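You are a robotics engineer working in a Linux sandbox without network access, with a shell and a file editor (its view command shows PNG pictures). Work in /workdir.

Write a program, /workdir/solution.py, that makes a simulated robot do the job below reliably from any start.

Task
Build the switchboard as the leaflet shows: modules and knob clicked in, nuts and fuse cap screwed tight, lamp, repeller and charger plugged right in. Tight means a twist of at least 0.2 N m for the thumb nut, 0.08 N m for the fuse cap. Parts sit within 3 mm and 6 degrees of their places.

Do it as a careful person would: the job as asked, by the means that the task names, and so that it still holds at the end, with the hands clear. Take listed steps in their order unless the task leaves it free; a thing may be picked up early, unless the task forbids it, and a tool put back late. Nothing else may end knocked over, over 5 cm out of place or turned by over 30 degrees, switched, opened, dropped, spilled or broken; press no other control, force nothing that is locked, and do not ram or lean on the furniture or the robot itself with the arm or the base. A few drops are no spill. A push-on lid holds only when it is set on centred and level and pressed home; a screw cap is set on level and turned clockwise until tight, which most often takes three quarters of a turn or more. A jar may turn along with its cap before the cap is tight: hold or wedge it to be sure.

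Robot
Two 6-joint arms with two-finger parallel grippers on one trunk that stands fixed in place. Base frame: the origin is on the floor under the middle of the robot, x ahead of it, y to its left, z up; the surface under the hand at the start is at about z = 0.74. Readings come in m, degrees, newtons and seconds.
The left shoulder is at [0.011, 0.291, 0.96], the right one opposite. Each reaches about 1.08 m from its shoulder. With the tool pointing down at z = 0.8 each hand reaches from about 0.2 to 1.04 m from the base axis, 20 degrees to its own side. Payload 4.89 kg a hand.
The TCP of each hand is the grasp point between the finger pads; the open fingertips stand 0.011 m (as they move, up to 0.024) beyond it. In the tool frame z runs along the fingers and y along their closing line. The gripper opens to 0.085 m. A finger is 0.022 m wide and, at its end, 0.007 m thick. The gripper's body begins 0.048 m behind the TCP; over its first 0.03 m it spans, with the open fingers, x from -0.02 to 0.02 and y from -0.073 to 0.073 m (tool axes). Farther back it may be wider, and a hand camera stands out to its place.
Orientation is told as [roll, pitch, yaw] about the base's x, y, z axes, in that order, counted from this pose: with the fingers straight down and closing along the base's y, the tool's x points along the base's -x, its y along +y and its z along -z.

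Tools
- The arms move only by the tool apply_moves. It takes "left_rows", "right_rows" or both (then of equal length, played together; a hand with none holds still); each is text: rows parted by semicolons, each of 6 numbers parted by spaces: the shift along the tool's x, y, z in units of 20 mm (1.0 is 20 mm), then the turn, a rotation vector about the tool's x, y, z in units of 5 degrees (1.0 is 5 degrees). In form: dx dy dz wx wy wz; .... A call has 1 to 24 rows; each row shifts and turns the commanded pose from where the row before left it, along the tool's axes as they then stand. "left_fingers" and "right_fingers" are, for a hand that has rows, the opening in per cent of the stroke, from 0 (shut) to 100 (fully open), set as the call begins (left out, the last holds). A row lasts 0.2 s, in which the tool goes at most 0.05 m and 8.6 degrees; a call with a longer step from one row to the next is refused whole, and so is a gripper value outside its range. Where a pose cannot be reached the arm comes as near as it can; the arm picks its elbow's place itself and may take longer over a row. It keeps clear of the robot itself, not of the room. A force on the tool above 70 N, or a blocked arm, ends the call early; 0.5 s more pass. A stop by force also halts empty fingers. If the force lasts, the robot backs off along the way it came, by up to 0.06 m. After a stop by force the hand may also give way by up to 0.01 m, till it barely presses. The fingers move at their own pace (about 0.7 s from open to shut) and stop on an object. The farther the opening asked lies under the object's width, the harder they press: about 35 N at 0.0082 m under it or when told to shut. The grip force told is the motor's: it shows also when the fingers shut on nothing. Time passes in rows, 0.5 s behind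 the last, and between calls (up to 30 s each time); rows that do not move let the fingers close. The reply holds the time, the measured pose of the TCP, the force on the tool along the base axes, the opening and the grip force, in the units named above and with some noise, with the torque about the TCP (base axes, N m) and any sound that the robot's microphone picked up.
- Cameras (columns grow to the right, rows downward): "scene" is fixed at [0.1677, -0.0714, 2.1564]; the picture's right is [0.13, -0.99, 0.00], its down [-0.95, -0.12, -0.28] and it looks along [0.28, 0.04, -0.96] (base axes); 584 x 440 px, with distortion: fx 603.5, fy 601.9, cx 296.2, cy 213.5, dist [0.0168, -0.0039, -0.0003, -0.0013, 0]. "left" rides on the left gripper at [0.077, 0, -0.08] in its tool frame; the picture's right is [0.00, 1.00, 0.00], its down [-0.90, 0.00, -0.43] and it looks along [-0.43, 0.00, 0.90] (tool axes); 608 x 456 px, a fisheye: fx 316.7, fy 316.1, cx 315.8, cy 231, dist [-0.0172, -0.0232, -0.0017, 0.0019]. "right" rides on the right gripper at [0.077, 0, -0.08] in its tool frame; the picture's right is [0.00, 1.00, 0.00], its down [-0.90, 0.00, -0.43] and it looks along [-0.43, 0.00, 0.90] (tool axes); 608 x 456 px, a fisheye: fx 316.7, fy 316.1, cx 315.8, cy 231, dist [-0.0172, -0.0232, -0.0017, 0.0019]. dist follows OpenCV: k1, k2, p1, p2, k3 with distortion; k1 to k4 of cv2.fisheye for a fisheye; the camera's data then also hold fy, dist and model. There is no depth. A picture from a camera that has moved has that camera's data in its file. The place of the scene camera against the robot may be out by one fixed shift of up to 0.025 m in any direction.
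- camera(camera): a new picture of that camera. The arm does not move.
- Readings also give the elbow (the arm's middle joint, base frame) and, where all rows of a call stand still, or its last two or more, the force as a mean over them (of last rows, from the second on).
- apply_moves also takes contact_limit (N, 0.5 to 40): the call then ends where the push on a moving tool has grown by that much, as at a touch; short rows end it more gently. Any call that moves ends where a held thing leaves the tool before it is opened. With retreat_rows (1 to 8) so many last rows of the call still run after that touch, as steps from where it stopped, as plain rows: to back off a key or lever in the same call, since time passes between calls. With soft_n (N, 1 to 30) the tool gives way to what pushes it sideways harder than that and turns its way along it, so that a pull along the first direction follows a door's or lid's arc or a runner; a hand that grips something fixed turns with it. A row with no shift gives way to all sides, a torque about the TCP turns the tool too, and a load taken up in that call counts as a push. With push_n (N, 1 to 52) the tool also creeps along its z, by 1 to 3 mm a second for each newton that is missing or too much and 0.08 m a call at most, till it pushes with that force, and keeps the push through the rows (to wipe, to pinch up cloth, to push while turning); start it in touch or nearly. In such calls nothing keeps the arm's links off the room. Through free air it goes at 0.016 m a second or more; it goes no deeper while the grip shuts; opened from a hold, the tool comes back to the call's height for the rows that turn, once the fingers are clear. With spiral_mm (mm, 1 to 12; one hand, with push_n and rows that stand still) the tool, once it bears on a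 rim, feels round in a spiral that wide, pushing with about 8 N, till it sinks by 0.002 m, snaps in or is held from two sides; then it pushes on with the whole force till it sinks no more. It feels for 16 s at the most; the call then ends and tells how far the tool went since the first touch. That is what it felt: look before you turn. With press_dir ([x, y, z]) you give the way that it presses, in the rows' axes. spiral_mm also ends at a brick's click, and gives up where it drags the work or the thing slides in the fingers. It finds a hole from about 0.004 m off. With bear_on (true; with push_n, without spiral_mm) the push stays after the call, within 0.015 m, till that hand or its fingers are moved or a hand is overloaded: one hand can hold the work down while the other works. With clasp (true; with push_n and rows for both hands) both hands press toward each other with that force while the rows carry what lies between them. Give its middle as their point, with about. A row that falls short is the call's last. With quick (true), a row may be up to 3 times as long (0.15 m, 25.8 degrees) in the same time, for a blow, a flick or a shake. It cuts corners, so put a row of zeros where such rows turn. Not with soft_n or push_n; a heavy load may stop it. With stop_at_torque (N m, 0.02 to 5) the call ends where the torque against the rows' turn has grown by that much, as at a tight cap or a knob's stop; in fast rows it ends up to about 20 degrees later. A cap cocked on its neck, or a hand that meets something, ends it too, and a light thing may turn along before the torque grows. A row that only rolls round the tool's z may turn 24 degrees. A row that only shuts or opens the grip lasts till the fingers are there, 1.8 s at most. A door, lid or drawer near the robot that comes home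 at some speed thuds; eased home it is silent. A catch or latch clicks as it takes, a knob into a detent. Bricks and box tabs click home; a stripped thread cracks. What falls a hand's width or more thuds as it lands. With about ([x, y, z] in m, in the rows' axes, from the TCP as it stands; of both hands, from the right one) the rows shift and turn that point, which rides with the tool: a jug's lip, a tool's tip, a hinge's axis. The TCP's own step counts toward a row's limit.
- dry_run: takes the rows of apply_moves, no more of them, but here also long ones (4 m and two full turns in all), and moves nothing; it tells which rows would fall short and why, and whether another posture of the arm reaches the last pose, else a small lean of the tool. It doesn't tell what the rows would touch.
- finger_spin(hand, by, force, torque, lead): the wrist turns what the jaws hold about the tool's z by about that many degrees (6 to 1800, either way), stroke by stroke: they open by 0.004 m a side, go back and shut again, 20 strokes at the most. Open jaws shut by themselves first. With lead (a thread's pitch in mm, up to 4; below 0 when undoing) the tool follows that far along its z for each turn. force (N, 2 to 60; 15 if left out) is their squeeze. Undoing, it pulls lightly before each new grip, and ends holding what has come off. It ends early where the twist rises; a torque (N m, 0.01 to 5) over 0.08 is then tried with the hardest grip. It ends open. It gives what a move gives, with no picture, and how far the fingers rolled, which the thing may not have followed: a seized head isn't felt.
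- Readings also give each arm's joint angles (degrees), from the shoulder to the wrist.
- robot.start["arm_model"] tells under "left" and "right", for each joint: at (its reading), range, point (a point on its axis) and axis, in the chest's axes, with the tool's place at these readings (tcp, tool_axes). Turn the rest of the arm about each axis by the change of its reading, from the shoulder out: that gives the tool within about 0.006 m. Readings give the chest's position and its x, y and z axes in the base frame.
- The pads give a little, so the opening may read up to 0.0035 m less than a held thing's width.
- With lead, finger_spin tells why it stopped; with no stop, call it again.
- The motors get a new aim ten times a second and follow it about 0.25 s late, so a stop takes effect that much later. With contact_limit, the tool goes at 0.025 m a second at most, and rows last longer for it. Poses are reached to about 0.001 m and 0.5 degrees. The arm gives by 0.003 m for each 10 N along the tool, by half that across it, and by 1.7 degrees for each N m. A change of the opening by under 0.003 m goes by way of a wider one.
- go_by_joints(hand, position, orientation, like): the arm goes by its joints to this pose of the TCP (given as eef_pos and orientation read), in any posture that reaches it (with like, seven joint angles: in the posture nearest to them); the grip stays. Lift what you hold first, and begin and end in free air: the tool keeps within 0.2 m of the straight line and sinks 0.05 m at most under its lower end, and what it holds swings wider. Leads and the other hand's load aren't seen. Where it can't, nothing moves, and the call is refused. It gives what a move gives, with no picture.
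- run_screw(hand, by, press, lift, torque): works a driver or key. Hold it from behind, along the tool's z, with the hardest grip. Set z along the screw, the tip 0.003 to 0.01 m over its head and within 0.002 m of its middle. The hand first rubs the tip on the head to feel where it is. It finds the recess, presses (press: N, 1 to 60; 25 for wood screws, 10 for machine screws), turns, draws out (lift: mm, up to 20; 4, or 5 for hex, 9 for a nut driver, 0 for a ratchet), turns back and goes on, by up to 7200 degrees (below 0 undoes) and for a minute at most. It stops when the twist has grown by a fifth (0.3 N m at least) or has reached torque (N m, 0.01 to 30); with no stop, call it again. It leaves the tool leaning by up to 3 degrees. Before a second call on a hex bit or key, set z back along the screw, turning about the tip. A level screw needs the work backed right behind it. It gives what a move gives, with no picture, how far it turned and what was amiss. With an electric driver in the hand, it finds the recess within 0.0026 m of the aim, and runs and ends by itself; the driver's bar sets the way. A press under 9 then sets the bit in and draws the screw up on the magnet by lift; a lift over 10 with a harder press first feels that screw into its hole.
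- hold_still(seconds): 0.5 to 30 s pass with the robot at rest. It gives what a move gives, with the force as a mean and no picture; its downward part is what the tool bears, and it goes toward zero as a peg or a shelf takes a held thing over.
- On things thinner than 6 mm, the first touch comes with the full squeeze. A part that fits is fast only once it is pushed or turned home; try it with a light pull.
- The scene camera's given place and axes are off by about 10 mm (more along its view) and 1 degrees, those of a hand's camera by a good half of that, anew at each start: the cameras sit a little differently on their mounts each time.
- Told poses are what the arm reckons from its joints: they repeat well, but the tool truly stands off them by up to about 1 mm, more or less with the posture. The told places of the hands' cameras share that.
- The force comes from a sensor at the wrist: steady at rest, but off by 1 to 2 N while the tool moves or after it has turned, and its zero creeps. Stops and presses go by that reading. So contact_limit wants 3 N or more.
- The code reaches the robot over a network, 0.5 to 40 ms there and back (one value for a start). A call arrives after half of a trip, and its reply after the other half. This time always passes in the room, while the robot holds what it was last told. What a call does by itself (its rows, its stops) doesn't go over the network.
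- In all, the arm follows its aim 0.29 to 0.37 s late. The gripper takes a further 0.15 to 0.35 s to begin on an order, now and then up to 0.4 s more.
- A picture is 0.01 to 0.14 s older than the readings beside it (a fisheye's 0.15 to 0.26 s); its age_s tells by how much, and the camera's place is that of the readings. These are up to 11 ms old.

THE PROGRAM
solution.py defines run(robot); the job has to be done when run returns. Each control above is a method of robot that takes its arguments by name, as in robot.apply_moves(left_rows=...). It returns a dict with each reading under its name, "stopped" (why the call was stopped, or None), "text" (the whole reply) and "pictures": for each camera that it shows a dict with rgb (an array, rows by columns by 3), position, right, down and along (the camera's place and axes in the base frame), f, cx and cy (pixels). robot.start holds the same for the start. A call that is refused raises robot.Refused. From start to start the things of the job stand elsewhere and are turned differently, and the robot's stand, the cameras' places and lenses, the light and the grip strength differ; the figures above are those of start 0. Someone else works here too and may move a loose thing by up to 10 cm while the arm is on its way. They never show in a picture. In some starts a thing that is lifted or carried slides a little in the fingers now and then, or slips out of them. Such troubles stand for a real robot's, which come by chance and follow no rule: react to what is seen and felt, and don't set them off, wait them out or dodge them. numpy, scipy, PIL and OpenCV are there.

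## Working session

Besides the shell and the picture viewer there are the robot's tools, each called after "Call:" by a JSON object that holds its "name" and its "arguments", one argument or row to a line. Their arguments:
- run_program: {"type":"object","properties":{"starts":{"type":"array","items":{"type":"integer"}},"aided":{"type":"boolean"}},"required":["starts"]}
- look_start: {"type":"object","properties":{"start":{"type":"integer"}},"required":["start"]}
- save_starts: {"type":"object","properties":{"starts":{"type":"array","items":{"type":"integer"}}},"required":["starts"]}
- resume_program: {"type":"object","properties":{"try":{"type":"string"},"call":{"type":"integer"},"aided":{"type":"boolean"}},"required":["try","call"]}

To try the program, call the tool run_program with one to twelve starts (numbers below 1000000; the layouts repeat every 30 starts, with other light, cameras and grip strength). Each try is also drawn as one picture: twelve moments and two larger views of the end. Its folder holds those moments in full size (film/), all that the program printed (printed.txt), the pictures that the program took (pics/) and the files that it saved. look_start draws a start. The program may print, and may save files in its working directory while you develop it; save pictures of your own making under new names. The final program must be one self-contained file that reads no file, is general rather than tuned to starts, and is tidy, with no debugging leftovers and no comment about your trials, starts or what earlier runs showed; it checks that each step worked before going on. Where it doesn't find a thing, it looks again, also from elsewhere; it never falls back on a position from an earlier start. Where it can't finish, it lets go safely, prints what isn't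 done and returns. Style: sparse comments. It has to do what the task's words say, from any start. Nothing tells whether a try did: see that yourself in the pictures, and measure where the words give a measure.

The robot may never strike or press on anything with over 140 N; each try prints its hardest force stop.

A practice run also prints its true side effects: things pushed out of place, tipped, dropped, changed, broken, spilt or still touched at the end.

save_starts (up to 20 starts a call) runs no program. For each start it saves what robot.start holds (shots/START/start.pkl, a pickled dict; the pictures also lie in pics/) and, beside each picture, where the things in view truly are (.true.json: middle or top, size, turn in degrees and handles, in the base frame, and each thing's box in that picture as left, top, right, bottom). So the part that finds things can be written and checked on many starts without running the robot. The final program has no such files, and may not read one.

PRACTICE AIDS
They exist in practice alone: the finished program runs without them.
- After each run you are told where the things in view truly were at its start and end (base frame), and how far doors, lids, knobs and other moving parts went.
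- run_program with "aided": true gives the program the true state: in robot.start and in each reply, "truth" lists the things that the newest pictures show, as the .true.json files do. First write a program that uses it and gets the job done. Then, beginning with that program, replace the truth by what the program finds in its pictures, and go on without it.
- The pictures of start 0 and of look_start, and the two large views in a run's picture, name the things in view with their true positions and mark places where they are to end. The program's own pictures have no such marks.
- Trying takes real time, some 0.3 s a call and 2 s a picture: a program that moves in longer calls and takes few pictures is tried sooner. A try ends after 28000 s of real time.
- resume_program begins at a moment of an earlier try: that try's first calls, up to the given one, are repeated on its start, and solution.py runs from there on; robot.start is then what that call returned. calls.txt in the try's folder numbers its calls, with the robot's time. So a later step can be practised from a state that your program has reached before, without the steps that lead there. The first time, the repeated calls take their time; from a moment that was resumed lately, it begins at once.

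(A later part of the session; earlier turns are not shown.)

```bash
cd /workdir && cat src/cc_find.py
```

```text
# ---------------------------------------------------------------- finding things

def plane(xs, ys, z):
    return np.stack(np.broadcast_arrays(np.asarray(xs)[:, None], ys, z), -1)


def ground(things, point):
    """The height of the bench, or of the things on it, under a point."""
    return max(BENCH_Z, 2 - first_depth(things, np.r_[point[:2], 2], -EZ[None])[0])


def best_views(views, point, count):
    """The views that show a point from near by and from high enough."""
    ring = point + 0.015 * np.array([EX, -EX, EY, -EY])
    merits = [(sample(v.free, v.project(ring)[None]).mean() - 0.4) * (unit(v.eye - point)[2] - 0.4) ** 0.5
              / norm(v.eye - point) if unit(v.eye - point)[2] > 0.5 else 0 for v in views]
    return [views[i] for i in np.argsort(merits)[::-1][:count] if merits[i] > 0]


def unexplained(view, things):
    """The pixels of a view that none of the things accounts for."""
    taken = np.zeros(view.free.shape, np.uint8)
    for thing in things:
        if thing.kind is TRAY or (thing.centre - view.eye) @ view.pose[:3, 2] < -thing.shape.radius:
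            continue
        for solid in thing.shape.solids:
            area = np.zeros_like(taken)
            uv = view.project(apply(thing.pose, solid.edges[:, :3]))
            cv2.fillConvexPoly(area, cv2.convexHull(uv.round().astype(np.int32)), 1)
            rows, columns = np.nonzero(area)
            if thing.kind is LEAFLET:
                same = np.isfinite(first_depth([thing], view.eye, view.rays(np.c_[columns, rows])))
            else:
                same = view.votes(view.image[rows, columns])[:, solid.colour] > -0.5
            taken[rows[same], columns[same]] = 1
    return view.free * (1 - cv2.dilate(taken, np.ones((3, 3), np.uint8)))


def likely_spots(kinds, views, masks, xs, ys, count):
    """Where the views show most of these kinds' colours."""
    kind = min(kinds, key=lambda k: k.shape.radius)
    colours = list({c for k in kinds for c in k.skin_colours} - {WOOD, WHITE, DARK, ANY} | {kind.colour})
    size = kind.shape.radius * (0.45 if kind.large else 0.25) / (xs[1] - xs[0])
    spots = plane(xs, ys, BENCH_Z + 0.004 + min(0.03, 0.8 * kind.shape.corners[:, 2].max()))
    total, weight = 0.0, 0.02
    for view in views:
        uv = view.project(spots)
        share = unit(view.eye - spots)[..., 2] ** 6
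        total += share * sample(masks[view], uv) * view.votes(sample(view.image, uv))[..., colours].max(-1).clip(0)
        weight += share * sample(view.free, uv)
    level = ndimage.gaussian_filter(total / weight, size)
    peaks = (level == ndimage.maximum_filter(level, int(3 * size) + 2)) & (level > (0.06 if kind.large else 0.15))
    return spots[peaks][np.argsort(-level[peaks])[:count]]


def match(kind, poses, views, masks, spot, span):
    """Slides each pose of a kind about a spot on the ground. Gives its best sum of votes (mm2) and place."""
    steps = int(span / kind.cell)
    points = np.einsum('oij,pj->opi', poses[:, :3, :3], kind.skin, optimize=True) + poses[:, None, :3, 3]
    origin = spot - EZ * points[0, :, 2].min()
    middle = origin[2]
    points = (points + origin).astype(np.float32)
    colours = np.unique(kind.skin_colours)
    scores = 0.0
    for view in views:
        eye = view.eye.astype(np.float32)
        scale = np.float32(middle - eye[2]) / np.minimum(points[..., 2] - eye[2], 0.55 * (middle - eye[2]))
        cells = np.rint((eye[:2] - spot[:2] + (points[..., :2] - eye[:2]) * scale[..., None]) / kind.cell).astype(int)
        half = min(np.abs(cells).max(), 40)
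        size = 2 * half + 1
        cells = cells.clip(-half, half) + half
        nearest = np.zeros(len(poses) * size * size, int)
        np.maximum.at(nearest, ((np.arange(len(poses))[:, None] * size + cells[..., 0]) * size + cells[..., 1]).ravel(),
                      ((scale * 1e5).astype(int) * 16 + kind.skin_colours).ravel())
        stencils = (nearest.reshape(len(poses), 1, -1) % 16 == colours[:, None]).astype(np.float32)
        line = np.arange(-half - steps, half + steps + 1) * kind.cell
        uv = view.project(plane(spot[0] + line, spot[1] + line, middle))
        votes = view.votes(sample(view.image, uv))[..., colours] * sample(masks[view], uv)[..., None]
        windows = np.lib.stride_tricks.sliding_window_view(votes, (size, size), (0, 1))
        scores += stencils.reshape(len(poses), -1) @ windows.reshape((2 * steps + 1) ** 2, -1).T
    places = (np.array(np.divmod(scores.argmax(1), 2 * steps + 1)).T - steps) * kind.cell
    return [(score * (kind.cell / MM) ** 2 / len(views), shift(*place) @ shift(*origin) @ T)
            for score, place, T in zip(scores.max(1), places, poses)]


def judge(thing, views, others):
    """The sum (mm2 a view) and the mean of the votes for a thing's colours where it should show."""
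    total = area = 0.0
    for view in views:
        reach = norm(thing.centre - view.eye)
        uv = view.project(apply(thing.pose, thing.kind.skin))
        low, high = uv.min(0).clip(0, view.free.shape[::-1]), uv.max(0).clip(0, view.free.shape[::-1])
        pitch = max(1.0, np.sqrt(np.prod(high - low) / (12000 if thing.kind.large else 2500)))
        uv = plane(*(np.arange(a, b + pitch, pitch) for a, b in zip(low, high)), 0)[..., :2]
        free = sample(view.free, uv) > 0.9
        rays, votes = view.rays(uv[free]), view.votes(sample(view.image, uv)[free])
        depth, which, _ = thing.shape.cast(apply(inverse(thing.pose), view.eye), rays @ thing.pose[:3, :3])
        hit = np.flatnonzero(which >= 0)
        hit = hit[first_depth([t for t in others if t.kind is not TRAY], view.eye, rays[hit]) > depth[hit] + MM]
        colours = np.full(free.shape, NOTHING)
        colours[free] = thing.shape.colours[which]
        mixed = ndimage.maximum_filter(colours, 3) > ndimage.minimum_filter(colours, 3, mode='constant', cval=NOTHING)
        sizes = np.where(mixed[free][hit], 0.3, 1) * (pitch * reach / view.focal[0] / MM) ** 2
        total += votes[hit, colours[free][hit]] @ sizes
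        area += sizes.sum()
    return total / len(views), total / (area + 20)


def refine(thing, views, others, reaches=(8, 5, 3), spread=(4, 4, 3, 6, 6, 8)):
    """Fits a thing to the views, and notes how well it does."""
    thing.pose, thing.support = fit(thing.shape, thing.pose, views, spread, reaches, others)
    total, thing.likeness = judge(thing, views, others)
    thing.merit = total * (0.2 + thing.support)
    return thing


def plausible(thing):
    return thing.likeness > 0.45 and thing.support > 0.35 and thing.likeness + thing.support > 1.05


def guesses(kinds, views, masks, others, spot, span):
    """The things of these kinds that might be near a spot, the likeliest first."""
    large = kinds[0].large
    views = best_views(views, spot, 5 if large else 4)
    if not views:
        return []
    spot = np.r_[spot[:2], ground([t for t in others if t.kind is TRAY], spot)]
    rough = []
    for kind in kinds:
        for poses in kind.rests:
            found = sorted(match(kind, poses, views, masks, np.r_[spot[:2], min(spot[2], BENCH_Z + 0.008)], span),
                           key=lambda f: -f[0])
            other = [f for f in found if abs(wrap(gap(f[1], found[0][1])[1], 180 if len(poses) < 24 else 360)) > 50]
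            rough += [(score, Thing(kind, T)) for score, T in found[:1] + other[:1]]
    rough.sort(key=lambda r: -r[0])
    style = ((20, 12, 6, 3), (10, 10, 8, 4, 4, 4)) if large else ()
    fine = [refine(thing, views, others, *style) for score, thing in rough[:7] if score > 0.7 * rough[0][0] > 0]
    return sorted(fine, key=lambda t: -t.merit)


def find(kinds, views, others, xs, ys):
    """Looks all over the views for one thing of each listed kind."""
    wanted, found = list(kinds), []
    for colour in (CREAM, GREY, WOOD, RED, GREEN, YELLOW, BRASS, WHITE, BLUE, DARK):
        tried = []
        while group := list(dict.fromkeys(k for k in wanted if k.colour == colour)):
            masks = {view: unexplained(view, others + found) for view in views}
            count = sum(k.colour == colour for k in wanted) + 4
            spots = [s for s in likely_spots(group, views, masks, xs, ys, count)
                     if all(norm(s - t) > 0.006 for t in tried)]
            tried += spots
            things = [t for spot in spots
                      for t in guesses(group, views, masks, others + found, spot, 0.1 if group[0].large else 0.025)]
            before = len(found)
            for thing in sorted(filter(plausible, things), key=lambda t: -t.merit):
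                if thing.kind in wanted and not any(overlap(thing, t) for t in others + found):
                    wanted.remove(thing.kind)
                    found.append(thing)
            if len(found) == before:
                break
    return found


def overlap(a, b):
    return b.kind is not TRAY and (b.shape.distance(apply(inverse(b.pose) @ a.pose, a.kind.skin)) < 0).mean() > 0.1


def seen_votes(views, points, colour):
    """The mean vote of the views for a colour at each point, and whether any of them shows it."""
    total = weight = 0.0
    for view in views:
        uv = view.project(points)
        share = sample(view.free, uv) * unit(view.eye - points)[..., 2] ** 2
        total, weight = total + share * view.votes(sample(view.image, uv))[..., colour], weight + share
    return total / (weight + 0.02), weight > 0.1


def find_leaflet(views, others):
    """Slides the leaflet's white margin over the bench."""
    foot = [(-72, y, 10) for y in np.linspace(-205, 205, 16)]
    margin = foot + [(-75 + 0.577 * z, s * 206, z + 6) for z in (15, 35, 55, 75) for s in SIDES]
    around = [(-88, y, 0) for _, y, _ in foot] + [(x, s * 222, 0) for x in (-75, -70, -65) for s in SIDES]
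    spots = plane(np.arange(0.6, 1.15, 0.004), np.arange(-0.4, 0.4, 0.005), BENCH_Z).reshape(-1, 1, 3)
    score = sum(seen_votes(views, spots + np.array(points) * MM, colour)[0].sum(1)
                for points, colour in ((margin, WHITE), (around, BENCH)))
    leaflet = Thing(LEAFLET, shift(*spots[score.argmax(), 0]))
    return refine(leaflet, views, others, (12, 6, 3), (10, 10, 0.3, 0.1, 0.1, 3))


def bench_ends(views, low, high):
    """Draws in the limits of the bench to where the views show it to end in the dark."""
    lines = [np.arange(a - 0.03, b + 0.03, 0.003) for a, b in zip(low, high)]
    dark, seen = seen_votes(views, plane(*lines, BENCH_Z), DARK)
    low, high = low.copy(), high.copy()
    for axis, line in enumerate(lines):
        beyond = line[((dark > 0) & seen).sum(1 - axis) > 0.6 * seen.sum(1 - axis) + 10]
        low[axis] = beyond[beyond < line.mean()].max(initial=low[axis])
        high[axis] = beyond[beyond > line.mean()].min(initial=high[axis])
    return low, high
```

```bash
cd /workdir && cat src/d_arm.py src/e_plan.py src/f_job.py
```

```text
# ---------------------------------------------------------------- arms

DOWN = pose(np.diag([-1.0, 1.0, -1.0]))
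LENS_AXIS = unit(np.array([-0.4304, 0, 0.9026]))
MOUNT = pose(np.array([EY, np.cross(LENS_AXIS, EY), LENS_AXIS]).T, (0.07697, 0, -0.0797))
STROKE = 85.3


def tool_at(point, yaw=0.0, lean=0.0):
    """A tool pose; lean tips the fingers toward the way that yaw faces."""
    return shift(*point) @ turn(EZ, yaw) @ turn(EY, -lean) @ DOWN


def camera_at(point, yaw, dip):
    """The tool pose that puts the camera at point, looking dip degrees below the horizon."""
    return tool_at(point, yaw, 64.5 - dip) @ shift(*-MOUNT[:3, 3])


def camera_on(target, distance, yaw, dip):
    return camera_at(target, yaw, dip) @ shift(*-distance * LENS_AXIS)


def split_lean(T):
    """The rotation vector that leans a downward tool to T, and the yaw that remains."""
    axis = np.cross(-EZ, T[:3, 2])
    lean = unit(axis) * np.radians(angle(-EZ, T[:3, 2]))
    return lean, heading(rotation(-lean) @ -T[:3, 0])


class Arm:
    def __init__(self, robot, name):
        self.robot, self.name = robot, name
        model = robot.start['arm_model'][name]
        points = np.array(model['point']) + robot.start['chest position']
        side = np.array(model['axis'][1])
        flat = points - np.outer((points - points[0]) @ side, side)
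        self.base = points[0]
        self.offsets = (points[[3, 4, 6]] - points[0]) @ side
        self.upper, self.fore = norm(flat[3] - flat[1]), norm(flat[4] - flat[3])
        self.wrist = abs((points[6] - points[5]) @ model['axis'][5])
        self.hand = abs((np.array(model['tcp']) - model['point'][5]) @ model['axis'][6])
        self.mount = MOUNT.copy()
        self.bias = np.zeros(3), np.eye(3)
        self.white = np.full(3, 120.0)
        self.held = self.hold = None
        self.read(robot.start)
        self.note_bias(robot.start['pictures'][name])
        self.aim = self.tool.copy()

    def read(self, reply):
        self.reply = reply
        angles = Rotation.from_euler('xyz', reply[self.name + '_orientation'], degrees=True)
        self.told = pose(angles.as_matrix(), reply[self.name + '_eef_pos']) @ DOWN
        self.tool = pose(self.bias[1] @ self.told[:3, :3], self.told[:3, 3] + self.bias[0])
        self.width = reply[self.name + '_grip_width'] / MM
        self.force = np.array(reply[self.name + '_force'])
        return reply

    def note_bias(self, picture):
        """Refers the pose readings to the pose that comes with the pictures."""
        u, _, v = np.linalg.svd(np.array([picture['right'], picture['down'], picture['along']]).T)
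        self.tool = pose(u @ v, picture['position']) @ inverse(MOUNT)
        self.bias = self.tool[:3, 3] - self.told[:3, 3], self.tool[:3, :3] @ self.told[:3, :3].T

    def look(self):
        picture = self.robot.camera(camera=self.name)['pictures'][self.name]
        self.note_bias(picture)
        return View(picture, self)

    def posture(self, T):
        """The wrist's roll and balls (x, y, z, radius) round the arm's links, or None if out of reach."""
        z = T[:3, 2]
        wrist = T[:3, 3] - self.hand * z
        span = wrist - self.base
        if norm(span[:2]) < 0.25:
            return None
        a = np.arctan2(span[1], span[0]) - np.arcsin(self.offsets[2] / norm(span[:2]))
        ahead, side = np.array([np.cos(a), np.sin(a), 0]), np.array([-np.sin(a), np.cos(a), 0])
        axis = unit(np.cross(z, side))
        end = wrist - self.wrist * axis - self.offsets[2] * side
        reach = norm(end - self.base)
        if not 0.22 < reach < self.upper + self.fore - 0.006 or abs(z @ side) > 0.9:
            return None
        rise = np.arcsin((end - self.base)[2] / reach) + np.arccos(
            (self.upper ** 2 + reach ** 2 - self.fore ** 2) / (2 * self.upper * reach))
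        elbow = self.base + self.upper * (np.cos(rise) * ahead + np.sin(rise) * EZ)
        outward = -np.sign(self.offsets[2]) * side
        balls = [(*wrist - 0.02 * z, 0.056), (*wrist - (self.wrist + 0.02) * axis, 0.056),
                 (*end + 0.012 * outward, 0.056), ((*(elbow + end) / 2, 0.045)), (*elbow, 0.062)]
        return np.degrees(np.arctan2(np.cross(axis, T[:3, 0]) @ z, -axis @ T[:3, 0])), np.array(balls)

    def send(self, path, opening=None, **options):
        """Plays a list of poses, one a row. Tells whether it got through without a stop."""
        if opening is not None:
            options[self.name + '_fingers'] = float(np.clip(100 * opening / STROKE, 0, 100))
        for first in range(0, len(path), 24):
            poses = [self.aim] + path[first:first + 24]
            steps = [inverse(a) @ b for a, b in zip(poses, poses[1:])]
            rows = [np.r_[s[:3, 3] / 0.02, np.degrees(rotvec(s)) / 5] for s in steps]
            options[self.name + '_rows'] = ';'.join(' '.join(f'{v:.6f}' for v in row) for row in rows)
            stopped = self.read(self.robot.apply_moves(**options))['stopped']
            self.aim = poses[-1]
            if stopped and "row's line" in stopped:
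                line = poses[-1][:3, 3] - poses[0][:3, 3]
                share = (self.tool - poses[0])[:3, 3] @ line / max(line @ line, 1e-9)
                self.aim = blend(poses[0], poses[-1], np.clip(share, 0, 1))
                if gap(self.aim, self.tool)[0] > 2 * MM or gap(self.aim, self.tool)[1] > 1:
                    self.aim = self.tool.copy()
            elif stopped or 'the measured one' in self.reply['text']:
                self.aim = self.tool.copy()
            if stopped:
                return False
        return True

    @staticmethod
    def line(start, goal, step=0.04):
        distance, degrees = gap(start, goal)
        count = int(max(distance / step, degrees / 8)) + 1
        return [blend(start, goal, (i + 1) / count) for i in range(count)]

    def sweep(self, start, goal, step=0.04):
        """Like line, but the wrist turns the way that its range allows."""
        (lean_a, yaw_a), (lean_b, yaw_b) = split_lean(start), split_lean(goal)
        change = wrap(yaw_b - yaw_a)
        ends = self.posture(start), self.posture(goal)
        if ends[0] and ends[1]:
            change += 360 * round((ends[1][0] - ends[0][0] - change) / 360)
        degrees = abs(change) + np.degrees(norm(lean_b - lean_a))
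        count = int(max(gap(start, goal)[0] / step, degrees / 8.4)) + 1
        return [pose(rotation(lean_a + s * (lean_b - lean_a)), start[:3, 3] + s * (goal - start)[:3, 3])
                @ turn(EZ, yaw_a + s * change) @ DOWN for s in np.arange(1, count + 1) / count]

    def move(self, goal, step=0.02, opening=None, **options):
        return self.send(self.line(self.aim, goal, step), opening, **options)

    def rest(self):
        """A yielding call, after which the commanded pose is the measured one."""
        self.send([self.aim], soft_n=30)
        self.aim = self.tool.copy()

    def settle(self, goal):
        """Calls move the tool by whole mm and half degrees; this takes the nearest such step to goal."""
        self.rest()
        for _ in range(2):
            miss = inverse(self.tool) @ goal
            if np.abs(miss[:3, 3]).max() > 0.6 * MM or np.degrees(np.abs(rotvec(miss))).max() > 0.35:
                self.send(self.line(self.aim, goal, 0.004) + [goal], soft_n=30)
                self.aim = self.tool.copy()

    def fingers(self, opening):
        self.send([self.aim] * 3, opening)


# ---------------------------------------------------------------- room to move

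@functools.cache
def hand_balls(width, slack):
    """Balls (x, y, z, radius) that fill the hand as it opens from width by slack a side, with some to spare."""
    balls = []
    for opening in {width, min(width + 2 * slack, STROKE), min(width + 3.4 * slack, STROKE)}:
        for i, solid in enumerate(gripper(opening).solids[:None if opening == width else 10]):
            pitch, radius = (3.5, 0.4) if i in (0, 1, 2, 6) else (7, 2.5) if i < 11 else (11, 5)
            points = np.r_[Shape([solid]).skin(pitch * MM)[0], solid.corners]
            points[:, 0] *= 1 + 0.5 * slack * MM / np.abs(points[:, 0]).max()
            balls.append(np.c_[points, np.full(len(points), radius * MM)])
    return np.concatenate(balls)


def moved(T, balls):
    return np.c_[apply(T, balls[:, :3]), balls[:, 3]]


class Grasp:
    """A tool pose in a thing's own frame."""

    def __init__(self, point, yaw, lean, depth, width, cost):
        self.lean, self.width, self.cost = lean, width, cost
        self.pose = tool_at(np.array(point) * MM, yaw, lean) @ shift(z=(depth - finger_tip(width)) * MM)


@functools.cache
def grasps(kind, to_fit):
    """The ways to take a thing; to_fit leaves those that also do for fitting it."""
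    if kind is GRID:
        spots = [((0, 27, 0), 90, 50, 0.0), ((39, 0, 0), 0, 27, 0.3), ((48, 0, 0), 0, 27, 0.4)]
        return [Grasp(point, yaw + half, 0, 1, width, cost) for point, yaw, width, cost in spots for half in (0, 180)]
    if kind is COVER:
        return [Grasp((0, 0, FACE - NECK + 2), yaw, 0, 0, 8, 0) for yaw in (0, 180)]
    size_x, size_y, z0, z1, tips = kind.block
    most = 180 if not to_fit else 65 if kind in PLUGS else -1 if kind in (NUT, CAP) else 20
    found = []
    for yaw in range(0, 360, 90 if kind.period else 15):
        length, width = (size_y, size_x) if yaw % 180 else (size_x, size_y)
        found.append(Grasp((0, 0, tips), yaw, 0, 0, width, 0))
        half = length / 2 if kind.period else 0
        face = plane(np.linspace(-half, half, 9), np.linspace(z0 - z1, z1 - z0, 9) / 2, 0).reshape(-1, 3)[:, [0, 2, 1]]
        offsets = (0, half / 2, -half / 2) if half > 15 and not to_fit else (0,)
        rises = (0, 8) if z1 - z0 > 20 else (0,)
        leans = range(-180, 180, 10) if yaw % 180 == 0 or kind.period else (-20, -10, 0, 10, 20)
        for lean, depth, offset, rise in itertools.product(leans, (10, 7, 4, 1.5, -1), offsets, rises):
            on_pad = apply(inverse(tool_at((offset, 0, rise), 0, lean)), face)
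            share = np.mean((np.abs(on_pad[:, 0]) < 11) & (on_pad[:, 2] < depth))
            if share > 0.15 and abs(lean) <= most:
                point = apply(turn(EZ, yaw), (offset, 0, (z0 + z1) / 2 + rise))
                found.append(Grasp(point, yaw, lean, depth, width, 0.3 / share + (abs(offset) + rise) / 20))
    return found


class Bench:
    """What is known to stand on the bench and round it."""

    def __init__(self):
        self.things = []
        self.low, self.high = np.array([0.2, -0.7]), np.array([1.1, 0.6])

    def but(self, *things):
        return [t for t in self.things if t not in things]

    def the(self, kind):
        return next((t for t in self.things if t.kind is kind), None)

    def clearance(self, balls, things, enough=0.03):
        """How far balls keep off the bench, the things, and the walls behind its far and right edges."""
        points, radii = balls[:, :3], balls[:, 3]
        least = min(enough, (np.minimum.reduce([points[:, 2] - BENCH_Z, points[:, 1] - self.low[1] + 0.015,
                                                self.high[0] + 0.015 - points[:, 0]]) - radii).min())
        low, high = points.min(0), points.max(0)
        for thing in things:
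            if least > 0 and norm(thing.centre.clip(low, high) - thing.centre) < thing.shape.radius + radii.max() + least:
                local = apply(inverse(thing.pose), points)
                near = (np.maximum(thing.shape.corners.min(0) - local, local - thing.shape.corners.max(0)).max(1)
                        < radii + least)
                if near.any():
                    least = min(least, (thing.shape.distance(local[near]) - radii[near]).min())
        return least

    def strain(self, arm, T, balls, things, margin=0.0):
        """How awkward a tool pose is, or None where the arm can't take it."""
        posture = arm.posture(T)
        if not posture or abs(posture[0]) > 162:
            return None
        if any(self.clearance(b, things, margin + MM) <= margin for b in (posture[1], moved(T, balls))):
            return None
        return (posture[0] / 250) ** 2

    def ways(self, arm, T, width, slacks, things):
        """The strain and the widest slack with which the hand gets down to a pose."""
        for i, slack in enumerate(slacks):
            balls = hand_balls(width, slack)
            strain = self.strain(arm, T, balls, things)
            if strain is not None and all(self.strain(arm, shift(z=z) @ T, balls, things) is not None
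                                          for z in (0.015, 0.05)):
                return strain + 0.25 * i ** 2, slack
        return None

    def plan(self, arm, thing, choices, places):
        """The best way to bring a thing to one of the places: a grasp, a place and the slack at each."""
        def lean_cost(T):
            return (angle(T[:3, 2], -EZ) / 55) ** 2 + (T[2, 1] / 0.4) ** 2

        others, best, limit = self.but(thing), None, 7.0
        options = sorted(((g.cost + lean_cost(thing.pose @ g.pose) + lean_cost(places[0] @ g.pose), i, g)
                          for i, g in enumerate(choices)))
        for cost, _, grasp in options:
            if cost > limit:
                break
            taking = self.ways(arm, thing.pose @ grasp.pose, grasp.width, (6, 4, 2.5, 1.5), others)
            for place in places if taking and cost + taking[0] < limit else ():
                leaving = self.ways(arm, place @ grasp.pose, grasp.width, (3, 1.6), others)
                if leaving and cost + taking[0] + leaving[0] < limit:
                    best, limit = (grasp, place, taking[1], leaving[1]), cost + taking[0] + leaving[0]
        return best

    def route(self, arm, goal):
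        """Up, across and down, as low as is clear."""
        balls = hand_balls(round(arm.width), 0)
        if arm.held:
            skin = apply(arm.hold, arm.held.kind.skin[::3])
            balls = np.r_[balls, np.c_[skin, np.full(len(skin), 2 * MM)]]
        things = self.but(arm.held)
        middle = tool_at((arm.base[0] + 0.5, arm.base[1] * 0.7, BENCH_Z))
        for stops, height in itertools.product(([], [middle]), BENCH_Z + np.arange(0.09, 0.3, 0.03)):
            high = [shift(z=max(0, height - moved(T, balls)[:, 2].min())) @ T for T in (arm.aim, *stops, goal)]
            across = [T for a, b in zip(high, high[1:]) for T in arm.sweep(a, b, 0.03 if arm.held else 0.045)]
            if all((p := arm.posture(T)) and self.clearance(p[1], things) > 0
                   and self.clearance(moved(T, balls), things) > 0.01 for T in across):
                return arm.line(arm.aim, high[0], 0.025) + across + arm.line(high[-1], goal, 0.025)
        raise Trouble('no clear way for the arm')


# ---------------------------------------------------------------- the job

SLOTS = [(WHITE_SOCKET, -48, 33), (RED_SOCKET, 48, 33), (BLACK_SOCKET, 48, -33),
         (SWITCH, -12, 33), (SWITCH, 12, 33), (SWITCH, 12, -33),
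         (FUSE_MODULE, -60, -33), (PILOT, -36, -33), (DIMMER, -12, -33)]
SMALL_PARTS = [kind for kind, _, _ in SLOTS] + [NUT, NUT, KNOB, CAP, *PLUGS]


def up(T, mm):
    return shift(z=mm * MM) @ T


def level(T):
    return shift(*T[:3, 3]) @ turn(EZ, heading(T[:3, 0]))


class Job:
    def __init__(self, robot):
        self.robot, self.bench = robot, Bench()
        self.left, self.right = Arm(robot, 'left'), Arm(robot, 'right')

    def go(self, arm, goal, opening=None):
        if not arm.send(self.bench.route(arm, goal) + [goal] * 2, opening):
            raise Trouble(arm.reply['stopped'])
        arm.aim = arm.tool.copy()

    def look_from(self, arm, T):
        self.go(arm, T)
        return arm.look()

    def park(self, arm):
        self.go(arm, tool_at((0.4, 0.5 if arm is self.left else -0.36, 1.05)))

    def area(self, pitch):
        return [np.arange(a, b, pitch) for a, b in zip(self.bench.low, self.bench.high)]

    def calibrate(self, arm, views):
        case = self.bench.the(BOX)
        ahead = heading(case.centre - arm.base)
        views = [self.look_from(arm, camera_on(case.centre, 0.23, ahead + yaw, dip))
                 for yaw, dip in ((-90, 60), (0, 45), (90, 60))] + views
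        for reaches in ((12, 8, 5, 3), (3, 3)):
            start = shift(*case.pose[:2, 3], BENCH_Z) @ turn(EZ, heading(case.pose[:3, 0]))
            case.pose, _ = fit(case.shape, start, views, (3, 3, 0.3, 0.1, 0.1, 2), reaches, mount=True)
            find_fingers(views)

    def survey(self):
        bench, left, right = self.bench, self.left, self.right
        wide = [self.look_from(left, camera_at((x, y, 1.09), 0, 78)) for x, y in ((.62, 0), (.62, .32), (.4, .32), (.4, 0))]
        find_fingers(wide)
        left.white = bench_colour(wide)
        bench.things.append(find_leaflet(wide, []))
        bench.things += find([BOX], wide, bench.things, *self.area(0.008))
        self.calibrate(left, wide)
        self.park(left)
        bench.things += find([COVER, GRID], wide, bench.things, *self.area(0.008))
        near = [self.look_from(right, camera_at((x, y, 1.03), 0, dip)) for x, y, dip in
                ((.36, -.41, 76), (.55, -.41, 76), (.74, -.41, 68), (.74, -.2, 68), (.55, -.2, 76), (.36, -.2, 76))]
        find_fingers(near)
        right.white = bench_colour(near)
        bench.low, bench.high = bench_ends(wide + near, bench.low, bench.high)
        self.calibrate(right, near)
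        self.park(right)
        bench.things += find([TRAY], near, bench.things, *self.area(0.008))
        bench.things += find(SMALL_PARTS, near, bench.things, *self.area(0.004))

    def viewpoint(self, arm, point, yaws, distance=0.19):
        balls = hand_balls(round(arm.width), 0)
        for extra, yaw, dip in itertools.product((0, 0.02, 0.05, 0.09), yaws, (60, 48, 75)):
            T = camera_on(point, distance + extra, yaw, dip)
            if moved(T, balls)[:, 2].min() > BENCH_Z + 0.085 and self.bench.strain(arm, T, balls, self.bench.things, 0.012) is not None:
                return T, yaw
        raise Trouble('no place to look from')

    def study(self, arm, thing):
        ahead = heading(thing.centre - arm.base)
        first, yaw = self.viewpoint(arm, thing.centre, ahead + np.array([45, 0, 90, -30]))
        second, _ = self.viewpoint(arm, thing.centre, yaw + np.array([-90, -70, -120, 90, -45]))
        views = [self.look_from(arm, T) for T in (first, second)]
        refine(thing, views, self.bench.but(thing))
        return views

    def pick(self, arm, thing, grasp, slack, views):
        self.go(arm, up(thing.pose @ grasp.pose, 35), grasp.width + 2 * slack)
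        view = arm.look()
        refine(thing, views + [view] * 2, self.bench.but(thing), (5, 3))
        T = thing.pose @ grasp.pose
        arm.settle(up(T, 28))
        arm.move(T, contact_limit=6)
        arm.fingers(0)
        arm.held, arm.hold = thing, inverse(arm.tool) @ thing.pose
        arm.aim = arm.tool.copy()
        arm.move(up(arm.aim, 30), 0.008)
```

```bash
cd /workdir && cat dev/build.py dev/harness.py dev/common.py dev/e3.py dev/pv.py dev/lib.py dev/tfind.py; ls runs/022_start11 runs/022_start11/pics | head -60; du -sh runs; df -h . | tail -1
```

```text
"""build.py [exp.py [run_folder checkpoint]]"""
import glob,sys,pickle,base64
src=''.join(open(f).read() for f in sorted(glob.glob('/workdir/src/*.py')))
if len(sys.argv)>1:
    h=open('/workdir/dev/harness.py').read()
    if len(sys.argv)>2:
        c=pickle.load(open(f'/workdir/runs/{sys.argv[2]}/chk.pkl','rb'))[sys.argv[3]];print('resume at call',c['n'])
        h=h.replace('#STATE','STATE=_pk.loads(_b64.b64decode(%r))'%base64.b64encode(pickle.dumps(c)))
    src+='\n\n'+h+open(sys.argv[1]).read()
open('/workdir/solution.py','w').write(src)
import pickle as _pk, time as _time, base64 as _b64, traceback as _tb
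np.set_printoptions(precision=2,suppress=True,linewidth=170)
STATE=None
#STATE
KN={k.name:k for k in list(globals().values()) if isinstance(k,Kind)}
PICS=[];CHK={};LOGF=open('log.txt','w')
def six(T):return np.r_[T[:3,3]*1e3,Rotation.from_matrix(T[:3,:3]).as_euler('xyz',degrees=True)]
class Spy:
    def __init__(s,r):
        s.r=r;s.n=STATE['n'] if STATE else 0;s.start=STATE['start'] if STATE else r.start;s.truth=None;s.loud=False
    def __getattr__(s,name):
        def f(**k):
            o=getattr(s.r,name)(**k);s.n+=1
            if o.get('truth'):s.truth=o['truth']
            h=k.get('hand') or ('left' if 'left_rows' in k else 'right')
            if name!='camera':
                extra=[l for l in o['text'].split('\n') if l.strip() and not l.startswith(('clock','left','right','chest','stops so'))]
                line=f"{s.n} t{o['clock']:.0f} {h[0]} {name if name!='apply_moves' else ''} { {a:(b.count(';')+1 if 'rows' in a else np.round(b,2).tolist()) for a,b in k.items() if a!='hand'} } p{np.array(o[h+'_eef_pos'])*1e3} o{o[h+'_orientation']} F{o[h+'_force']} M{o[h+'_torque']} w{o[h+'_grip_width']*1e3:.1f} g{o[h+'_finger_force']} {extra or ''}"
            else:line=f'{s.n} camera {k} pic {len(PICS)}'
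            print(line,file=LOGF,flush=True)
            if s.loud:print(line)
            return o
        return f
_look=Arm.look
def _l(arm):
    v=_look(arm);p=dict(v.picture);p.update(arm=arm.name,width=arm.width,call=arm.robot.n,mount=arm.mount,white=arm.white,truth=arm.robot.truth,
      things=[(t.kind.name,arm.tool@arm.hold if t is arm.held else t.pose.copy()) for t in JOB.bench.things],held=JOB.bench.things.index(arm.held) if arm.held else None);v.number=len(PICS);PICS.append(p);return v
Arm.look=_l
def checkpoint(name):
    j=JOB;st={k:v for k,v in j.robot.start.items() if k not in('text','truth')};st['pictures']={c:{k:v for k,v in p.items() if k!='rgb'} for c,p in st['pictures'].items()}
    CHK[name]=dict(n=j.robot.n,start=st,things=[(t.kind.name,{k:copy.deepcopy(v) for k,v in vars(t).items() if k not in('kind','shape')}) for t in j.bench.things],lim=(j.bench.low,j.bench.high),
        arms={a.name:({k:copy.deepcopy(v) for k,v in vars(a).items() if k not in('robot','held','reply')},j.bench.things.index(a.held) if a.held else None) for a in(j.left,j.right)})
    print('CHK',name,j.robot.n,file=LOGF,flush=True)
def begin(robot):
    global JOB,SPY
    SPY=Spy(robot);JOB=j=Job(SPY)
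    if STATE:
        for n,d in STATE['things']:t=Thing(KN[n],d['pose']);vars(t).update(d);j.bench.things.append(t)
        j.bench.low,j.bench.high=STATE['lim']
        for a in(j.left,j.right):d,h=STATE['arms'][a.name];vars(a).update(d);a.held=None if h is None else j.bench.things[h]
    return j
def run(robot):
    j=begin(robot)
    try:main(j)
    except Exception:print(_tb.format_exc()[-1500:])
    checkpoint('end');print({k:v['n'] for k,v in CHK.items()})
    _pk.dump(CHK,open('chk.pkl','wb'));_pk.dump(PICS,open('pics.pkl','wb'))
def bring(j,A,t,host,local,entry):
    b=j.bench;views=j.study(A,t)
    syms=[turn(EZ,a) for a in range(0,360,t.kind.period or 30)]
    t0=_time.time();grasp,place,s1,s2=b.plan(A,t,grasps(t.kind,True),[host.pose@local@S for S in syms]);print(t.kind.name,'plan %.1fs'%(_time.time()-t0),six(grasp.pose).round(),s1,s2,'%.2f %.2f'%(t.support,t.likeness))
    local=inverse(host.pose)@place
    j.pick(A,t,grasp,s1,views);print(' width',A.width)
    j.go(A,up(place,entry+7)@inverse(A.hold))
    v=A.look();t.pose=A.tool@A.hold
    T,s=fit(t.shape,t.pose,[v],(.5,.5,.1,.05,.1,.3),(8,5,3),[],A.tool);print(' held',v.number,six(inverse(t.pose)@T),round(s,2));t.pose=T;A.hold=inverse(A.tool)@T
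    whole(j,v,[t])
    T,s=fit(host.shape,host.pose,[v],(.5,.5,.05,.01,.01,.1),(4,3),b.but(host));print(' host',six(inverse(host.pose)@T),round(s,2));host.pose=T;place=T@local
    A.settle(up(place,entry+3)@inverse(A.hold));t.place=place
    return place
def err(A,place):return six(inverse(place)@A.tool@A.hold)
def say(A,place,tag):
    o=A.reply;print('  ',tag,err(A,place).round(1),'F',A.force,'M',o[A.name+'_torque'],'w%.1f'%A.width,[l[:230] for l in o['text'].split('\n') if l.strip() and not l.startswith(('clock','left','right','chest','stops so')) and "row's line" not in l],'STOP'*bool(o['stopped']))
def leave(j,A,slack=3):
    t=A.held;t.pose=t.place;t.fitted=True;A.fingers(A.width+2*slack);A.held=None;A.aim=A.tool.copy();A.move(up(A.aim,40),.01)
def whole(j,v,others):
    b=j.bench;c=b.the(BOX);c.fitted=True;parts=[t for t in b.things if t.fitted]
    sh=Shape([Solid(apply(inverse(c.pose)@t.pose,s.corners)/MM,s.colour,pitch=4,faint=s.faint) for t in parts for s in t.shape.solids])
    T,s=fit(sh,c.pose,[v],(1.5,1.5,1.5,.01,.01,.3),(8,5,3),others);print(' whole',six(inverse(c.pose)@T),round(s,2));D=T@inverse(c.pose)
    for t in parts:t.pose=D@t.pose
def tidy(j):
    b=j.bench;c=b.the(BOX);b.the(GRID).pose=c.pose@shift(z=RIM*MM)
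    for k,x,y in SLOTS:
        P=c.pose@shift(x*MM,y*MM,(RIM+GRID_THICK-NECK)*MM);t=min([t for t in b.things if t.kind is k],key=lambda t:gap(t.pose,P)[0]);t.pose=P
def press(A,f,n=5,**k):A.send([A.aim]*n,push_n=f,press_dir=[float(v) for v in -A.aim[2,:3]],**k)
def bring(j,A,t,host,local,entry):
    b=j.bench;views=j.study(A,t)
    syms=[turn(EZ,a) for a in range(0,360,t.kind.period or 30)]
    t0=_time.time();grasp,place,s1,s2=b.plan(A,t,grasps(t.kind,True),[host.pose@local@S for S in syms]);print(t.kind.name,'plan %.1fs'%(_time.time()-t0),six(grasp.pose).round(),s1,s2,'%.2f %.2f'%(t.support,t.likeness))
    local=inverse(host.pose)@place
    j.pick(A,t,grasp,s1,views);print(' width',A.width)
    j.go(A,up(place,entry+7)@inverse(A.hold))
    v=A.look();t.pose=A.tool@A.hold
    T,s=fit(t.shape,t.pose,[v],(.5,.5,.1,.05,.1,.3),(8,5,3),[],A.tool);print(' held',v.number,six(inverse(t.pose)@T),round(s,2));t.pose=T;A.hold=inverse(A.tool)@T
    whole(j,v,[t])
    T,s=fit(host.shape,host.pose,[v],(.5,.5,.05,.01,.01,.1),(4,3),b.but(host));print(' host',six(inverse(host.pose)@T),round(s,2));host.pose=T;place=T@local
    A.settle(up(place,entry+3)@inverse(A.hold));t.place=place
    return place
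def err(A,place):return six(inverse(place)@A.tool@A.hold)
def say(A,place,tag):
    o=A.reply;print('  ',tag,err(A,place).round(1),'F',A.force,'M',o[A.name+'_torque'],'w%.1f'%A.width,[l[:230] for l in o['text'].split('\n') if l.strip() and not l.startswith(('clock','left','right','chest','stops so')) and "row's line" not in l],'STOP'*bool(o['stopped']))
def leave(j,A,slack=3):
    t=A.held;t.pose=t.place;t.fitted=True;A.fingers(A.width+2*slack);A.held=None;A.aim=A.tool.copy();A.move(up(A.aim,40),.01)
def whole(j,v,others):
    b=j.bench;c=b.the(BOX);c.fitted=True;parts=[t for t in b.things if t.fitted]
    sh=Shape([Solid(apply(inverse(c.pose)@t.pose,s.corners)/MM,s.colour,pitch=4,faint=s.faint) for t in parts for s in t.shape.solids])
    T,s=fit(sh,c.pose,[v],(1.5,1.5,1.5,.01,.01,.3),(8,5,3),others);print(' whole',six(inverse(c.pose)@T),round(s,2));D=T@inverse(c.pose)
    for t in parts:t.pose=D@t.pose
def tidy(j):
    b=j.bench;c=b.the(BOX);b.the(GRID).pose=c.pose@shift(z=RIM*MM)
    for k,x,y in SLOTS:
        P=c.pose@shift(x*MM,y*MM,(RIM+GRID_THICK-NECK)*MM);t=min([t for t in b.things if t.kind is k],key=lambda t:gap(t.pose,P)[0]);t.pose=P
def press(A,f,n=5,**k):A.send([A.aim]*n,push_n=f,press_dir=[float(v) for v in -A.aim[2,:3]],**k)
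def main(j):
    b=j.bench;R=j.right;L=j.left;c=b.the(BOX)
    f=Thing(FUSE,shift(.654,-.449,.74));b.things.append(f)
    place=bring(j,R,f,b.the(FUSE_MODULE),shift(z=.030),14)
    say(R,place,'hover');R.move(up(R.aim,-25),.003,contact_limit=4);say(R,place,'down');R.look()
    if err(R,place)[2]>12:press(R,6,spiral_mm=3);say(R,place,'spiral');R.look()
    leave(j,R);R.look();checkpoint('fuse')
    place=bring(j,R,b.the(KNOB),b.the(DIMMER),shift(z=.036),11)
    say(R,place,'hover');R.move(up(R.aim,-25),.003,contact_limit=4);say(R,place,'down');R.look()
    press(R,9,spiral_mm=3);say(R,place,'spiral')
    for f in(12,18,25):press(R,f);say(R,place,f)
    R.rest();R.move(up(R.aim,4),.002,contact_limit=4);say(R,place,'pull')
    leave(j,R);R.look();checkpoint('knob')
    place=bring(j,R,b.the(CAP),b.the(FUSE_MODULE),shift(z=.036),22)
    say(R,place,'hover');R.move(up(R.aim,-30),.003,contact_limit=4);say(R,place,'down');R.look()
    press(R,8);say(R,place,8);R.rest()
    for tq in(.12,.12,.12,.2,.3,.45,.7):
        R.read(j.robot.finger_spin(hand='right',by=720,force=15,torque=tq,lead=1.5));say(R,place,tq)
    R.rest();leave(j,R,0);R.look();checkpoint('cap')
    for k,h in zip(PLUGS,(BLACK_SOCKET,RED_SOCKET,WHITE_SOCKET)):
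        place=bring(j,R,b.the(k),b.the(h),shift(z=FACE*MM),17)
        say(R,place,'hover');R.move(up(R.aim,-25),.003,contact_limit=4);say(R,place,'down')
        if err(R,place)[2]>14.5:press(R,9,spiral_mm=3);say(R,place,'spiral')
        for f in(10,15,20,25,32):press(R,f);say(R,place,f)
        R.rest();R.look();leave(j,R);R.look();checkpoint(k.name)
"""pv.py run cols scale pic[:thing[:size]] ...  shows the program's pictures, with the outlines it believed"""
from lib import *
def pics(run):return pickle.load(open(glob.glob(f'/workdir/runs/{run}*/pics.pkl')[0] if '_' not in run else f'/workdir/runs/{run}/pics.pkl','rb'))
def pview(p):
    a=FakeArm(p['arm'],p['mount']);a.white=p['white'];v=mkview(p,a);v.things=[Thing(KN[n],T) for n,T in p['things']];v.held=None if p['held'] is None else v.things[p['held']];v.call=p['call'];return v
def overlay(v,s=1,box=None,dots=True):
    x0,y0,x1,y1=box or (0,0,608,456);A=np.array([[s,0,-s*x0],[0,s,-s*y0]],float)
    im=gam(cv2.warpAffine(v.rgb[...,::-1].copy(),A,(int(s*(x1-x0)),int(s*(y1-y0))),flags=cv2.INTER_CUBIC))
    for t in v.things if dots else []:
        idx,_,_=t.shape.outline(apply(inverse(t.pose),v.eye));P=apply(t.pose,t.shape.edges[idx,:3])
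        if not len(P):continue
        ok=first_depth([o for o in v.things if o is not t],v.eye,unit(P-v.eye))>norm(P-v.eye)-1.5e-3
        for p in v.project(P[ok]):cv2.circle(im,tuple(int(q) for q in np.round(16*(A@[*p,1]))),8,(255,0,255) if t is v.held else (0,255,255),-1,cv2.LINE_AA,4)
    return im
if __name__=='__main__':
    P=pics(sys.argv[1]);ims=[];lab=[]
    for a in sys.argv[3:]:
        i=int(a.strip('zn'));v=pview(P[i]);ims.append(overlay(v,*((2.5,(195,170,438,352)) if 'z' in a else (1,None)),dots='n' not in a));lab.append(f'{i}@{v.call}')
    ims=[cv2.resize(i,(608,456)) for i in ims]
    mont(ims,int(sys.argv[2]),'view/a.png',1,lab)
import os;os.environ.setdefault('OMP_NUM_THREADS','1');os.environ.setdefault('OPENBLAS_NUM_THREADS','1')
import glob,pickle,sys,time
sys.path.insert(0,'/workdir/dev')
for _f in sorted(glob.glob('/workdir/src/*.py')):exec(compile(open(_f).read(),_f,'exec'))
from mont import mont
from sv import survey as load_survey
cv2.setNumThreads(1)
np.set_printoptions(precision=2,suppress=True,linewidth=170)
class FakeArm:
    def __init__(s,name,mount=None):s.name=name;s.mount=MOUNT.copy() if mount is None else mount.copy();s.white=np.array([120.,125,105])
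def mkview(p,arm):
    u,_,v=np.linalg.svd(np.array([p['right'],p['down'],p['along']]).T)
    arm.tool=pose(u@v,p['position'])@inverse(MOUNT);arm.width=p.get('width',85.3);w=View(p,arm);w.tag=p.get('tag');return w
def load(n,cal=True):
    s=load_survey(n);A={k:FakeArm(k) for k in('left','right')}
    if cal:
        c=pickle.load(open('/workdir/dev/cal.pkl','rb'))[n]
        for k in A:A[k].mount,A[k].white=c[k]
    return [mkview(p,A[p['arm']]) for p in s['pics']],A,s['truth']
def gam(i,g=0.7):return (255*(i/255.)**g).astype(np.uint8)
def draw(v,sh,T,n=400,pad=1.2,dots=True):
    idx,ac,col=sh.outline(apply(inverse(T),v.eye));uv=v.project(apply(T,sh.edges[idx,:3]))
    m=(uv.min(0)+uv.max(0))/2;s=n/((uv.max(0)-uv.min(0)).max()*pad+6)
    A=np.array([[s,0,n/2-s*m[0]],[0,s,n/2-s*m[1]]]);im=gam(cv2.warpAffine(v.rgb[...,::-1].copy(),A,(n,n),flags=cv2.INTER_CUBIC))
    for p in uv if dots else []:cv2.circle(im,tuple(int(v) for v in np.round(16*(A@[*p,1]))),10,(255,0,255),-1,cv2.LINE_AA,4)
    return im
def at(x,y,z,yaw):return shift(x,y,z)@turn(EZ,yaw)
def six(T):return np.r_[T[:3,3]*1e3,Rotation.from_matrix(T[:3,:3]).as_euler('xyz',degrees=True)]
def pmap(f,xs):
    import multiprocessing as mp
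    with mp.get_context('fork').Pool(2) as p:return p.map(f,xs,1)
import functools as _ft;print=_ft.partial(print,flush=True)
def ortho(v,c,w,h,res,grid=0):
    u,t=np.meshgrid((np.arange(w)-w/2)*res,(np.arange(h)-h/2)*res)
    uv=v.project(np.array(c)+u[...,None]*-EY-t[...,None]*EX);im=gam((sample(v.rgb,uv)*(.3+.7*sample(v.free,uv)[...,None]))[...,::-1].astype(np.uint8)).copy()
    if grid:
        for x in np.arange(0,1.3,grid):
            r=int(round(h/2-(x-c[0])/res))
            if 0<=r<h:im[r,::5]=(255,255,0);cv2.putText(im,'%.0f'%(x*1e3),(0,r),0,.4,(0,0,255))
        for y in np.arange(-1,1,grid):
            r=int(round(w/2-(y-c[1])/res))
            if 0<=r<w:im[::5,r]=(255,255,0);cv2.putText(im,'%.0f'%(y*1e3),(r-14,h-3),0,.35,(0,0,255))
    return im
def room(tr):
    return [np.array(t['centre']) for t in tr if t['name']=='fuse module'][0]*[1,1,0]-[.603,-.243,0]
PAL=np.array([(90,110,90),(30,60,100),(255,255,255),(170,220,240),(0,0,0),(160,130,130),(0,0,255),(0,200,0),(255,0,0),(255,220,100),(0,255,255),(0,170,200),(0,120,255),(255,0,255)],np.uint8)
def classes(v):
    w=v.votes(v.image);c=w[...,:ANY].argmax(-1);c[w[...,:ANY].max(-1)<.2]=ANY;return PAL[c]
KN={k.name:k for k in list(globals().values()) if isinstance(k,Kind)}
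def found(n):return [Thing(KN[a],T) for a,T in pickle.load(open('/workdir/dev/found.pkl','rb'))[n]]
def state(run,name='end'):
    S=pickle.load(open(f'/workdir/runs/{run}/chk.pkl','rb'))[name]
    class Rb:start=S['start']
    j=Job(Rb)
    for n,d in S['things']:t=Thing(KN[n],d['pose']);vars(t).update(d);j.bench.things.append(t)
    j.bench.low,j.bench.high=S['lim']
    for a in(j.left,j.right):d,h=S['arms'][a.name];vars(a).update(d);a.held=None if h is None else j.bench.things[h]
    return j
from lib import *
PARTS=[WHITE_SOCKET,RED_SOCKET,BLACK_SOCKET,SWITCH,SWITCH,SWITCH,FUSE_MODULE,PILOT,DIMMER,NUT,NUT,KNOB,CAP,CHARGER,REPELLER,LAMP]
NM={BOX:'surface box',GRID:'module grid',COVER:'cover plate',SWITCH:'switch module',PILOT:'pilot module',DIMMER:'dimmer module',FUSE_MODULE:'fuse module',NUT:'thumb nut',CAP:'fuse cap',WHITE_SOCKET:'socket module',RED_SOCKET:'socket module',BLACK_SOCKET:'socket module',FUSE:'cartridge fuse'}
def one(n):
    V,A,tr=load(n);o=room(tr);t0=time.time();L=[v for v in V if v.tag=='lsurvey'];R=[v for v in V if v.tag=='rsurvey']
    xs=np.arange(.3,1.02+o[0],.004);ys=np.arange(-.57+o[1],.5,.004)
    th=find([BOX,COVER,GRID],L,[],xs[::2],ys[::2]);t1=time.time()
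    th+=find([TRAY],R,th,xs[::2],ys[ys<0][::2]);t2=time.time()
    lf=Thing(LEAFLET,at(*(o+[.902,.017,.74]),0));refine(lf,L+R,th,(20,20,12,6,3),(20,20,.3,.1,.1,3));th.append(lf)
    th+=find(PARTS,R,th,xs,ys[ys<.1]);t3=time.time();msg=[]
    for k in set(PARTS+[BOX,COVER,GRID,TRAY]):
        if sum(t.kind is k for t in th)<max(1,PARTS.count(k)):msg.append('MISSING '+k.name)
    for t in th:
        c=[q for q in tr if q['name']==NM.get(t.kind)];tilt=angle(t.pose[:3,2],EZ)
        if c:
            q=min(c,key=lambda q:norm(q['centre']-t.centre));d=(t.centre-q['centre'])*1e3;dy=wrap(heading(t.pose[:3,0])-q['yaw'],t.kind.period) if t.kind.period and tilt<45 else 0
            if norm(d)>3 or abs(tilt-q['tilt'])>5 or abs(dy)>3:msg.append(f"{t.kind.name} d={d.round(0)} tilt {tilt:.0f}/{q['tilt']} dyaw {dy:.0f}")
        if t.kind is TRAY and abs(heading(t.pose[:3,0]))>2:msg.append('tray '+str(six(t.pose)))
        if t.kind is not LEAFLET and (t.support<.5 or t.likeness<.6):msg.append(f'({t.kind.name} s{t.support:.2f} l{t.likeness:.2f})')
    print(n,'%.0f %.0f %.0f'%(t1-t0,t2-t1,t3-t2),'; '.join(msg))
    return [(t.kind.name,t.pose) for t in th]
if __name__=='__main__':
    ns=[int(a) for a in sys.argv[1:]] or range(30);colour_table()
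    r=pmap(one,ns)
    if len(ns)==30:pickle.dump(r,open('dev/found.pkl','wb'))
runs/022_start11:
calls.txt
chk.pkl
film
film.png
log.txt
pics
pics.pkl
printed.txt
solution.py

runs/022_start11/pics:
370_right.json
370_right.png
372_right.json
372_right.png
375_right.json
375_right.png
382_right.json
382_right.png
386_right.json
386_right.png
389_right.json
389_right.png
391_right.json
391_right.png
393_right.json
393_right.png
396_right.json
396_right.png
404_right.json
404_right.png
408_right.json
408_right.png
417_right.json
417_right.png
420_right.json
420_right.png
422_right.json
422_right.png
424_right.json
424_right.png
432_right.json
432_right.png
436_right.json
436_right.png
452_right.json
452_right.png
455_right.json
455_right.png
457_right.json
457_right.png
1.4G	runs
/dev/vda        252G  3.0G   79G   4% /
```

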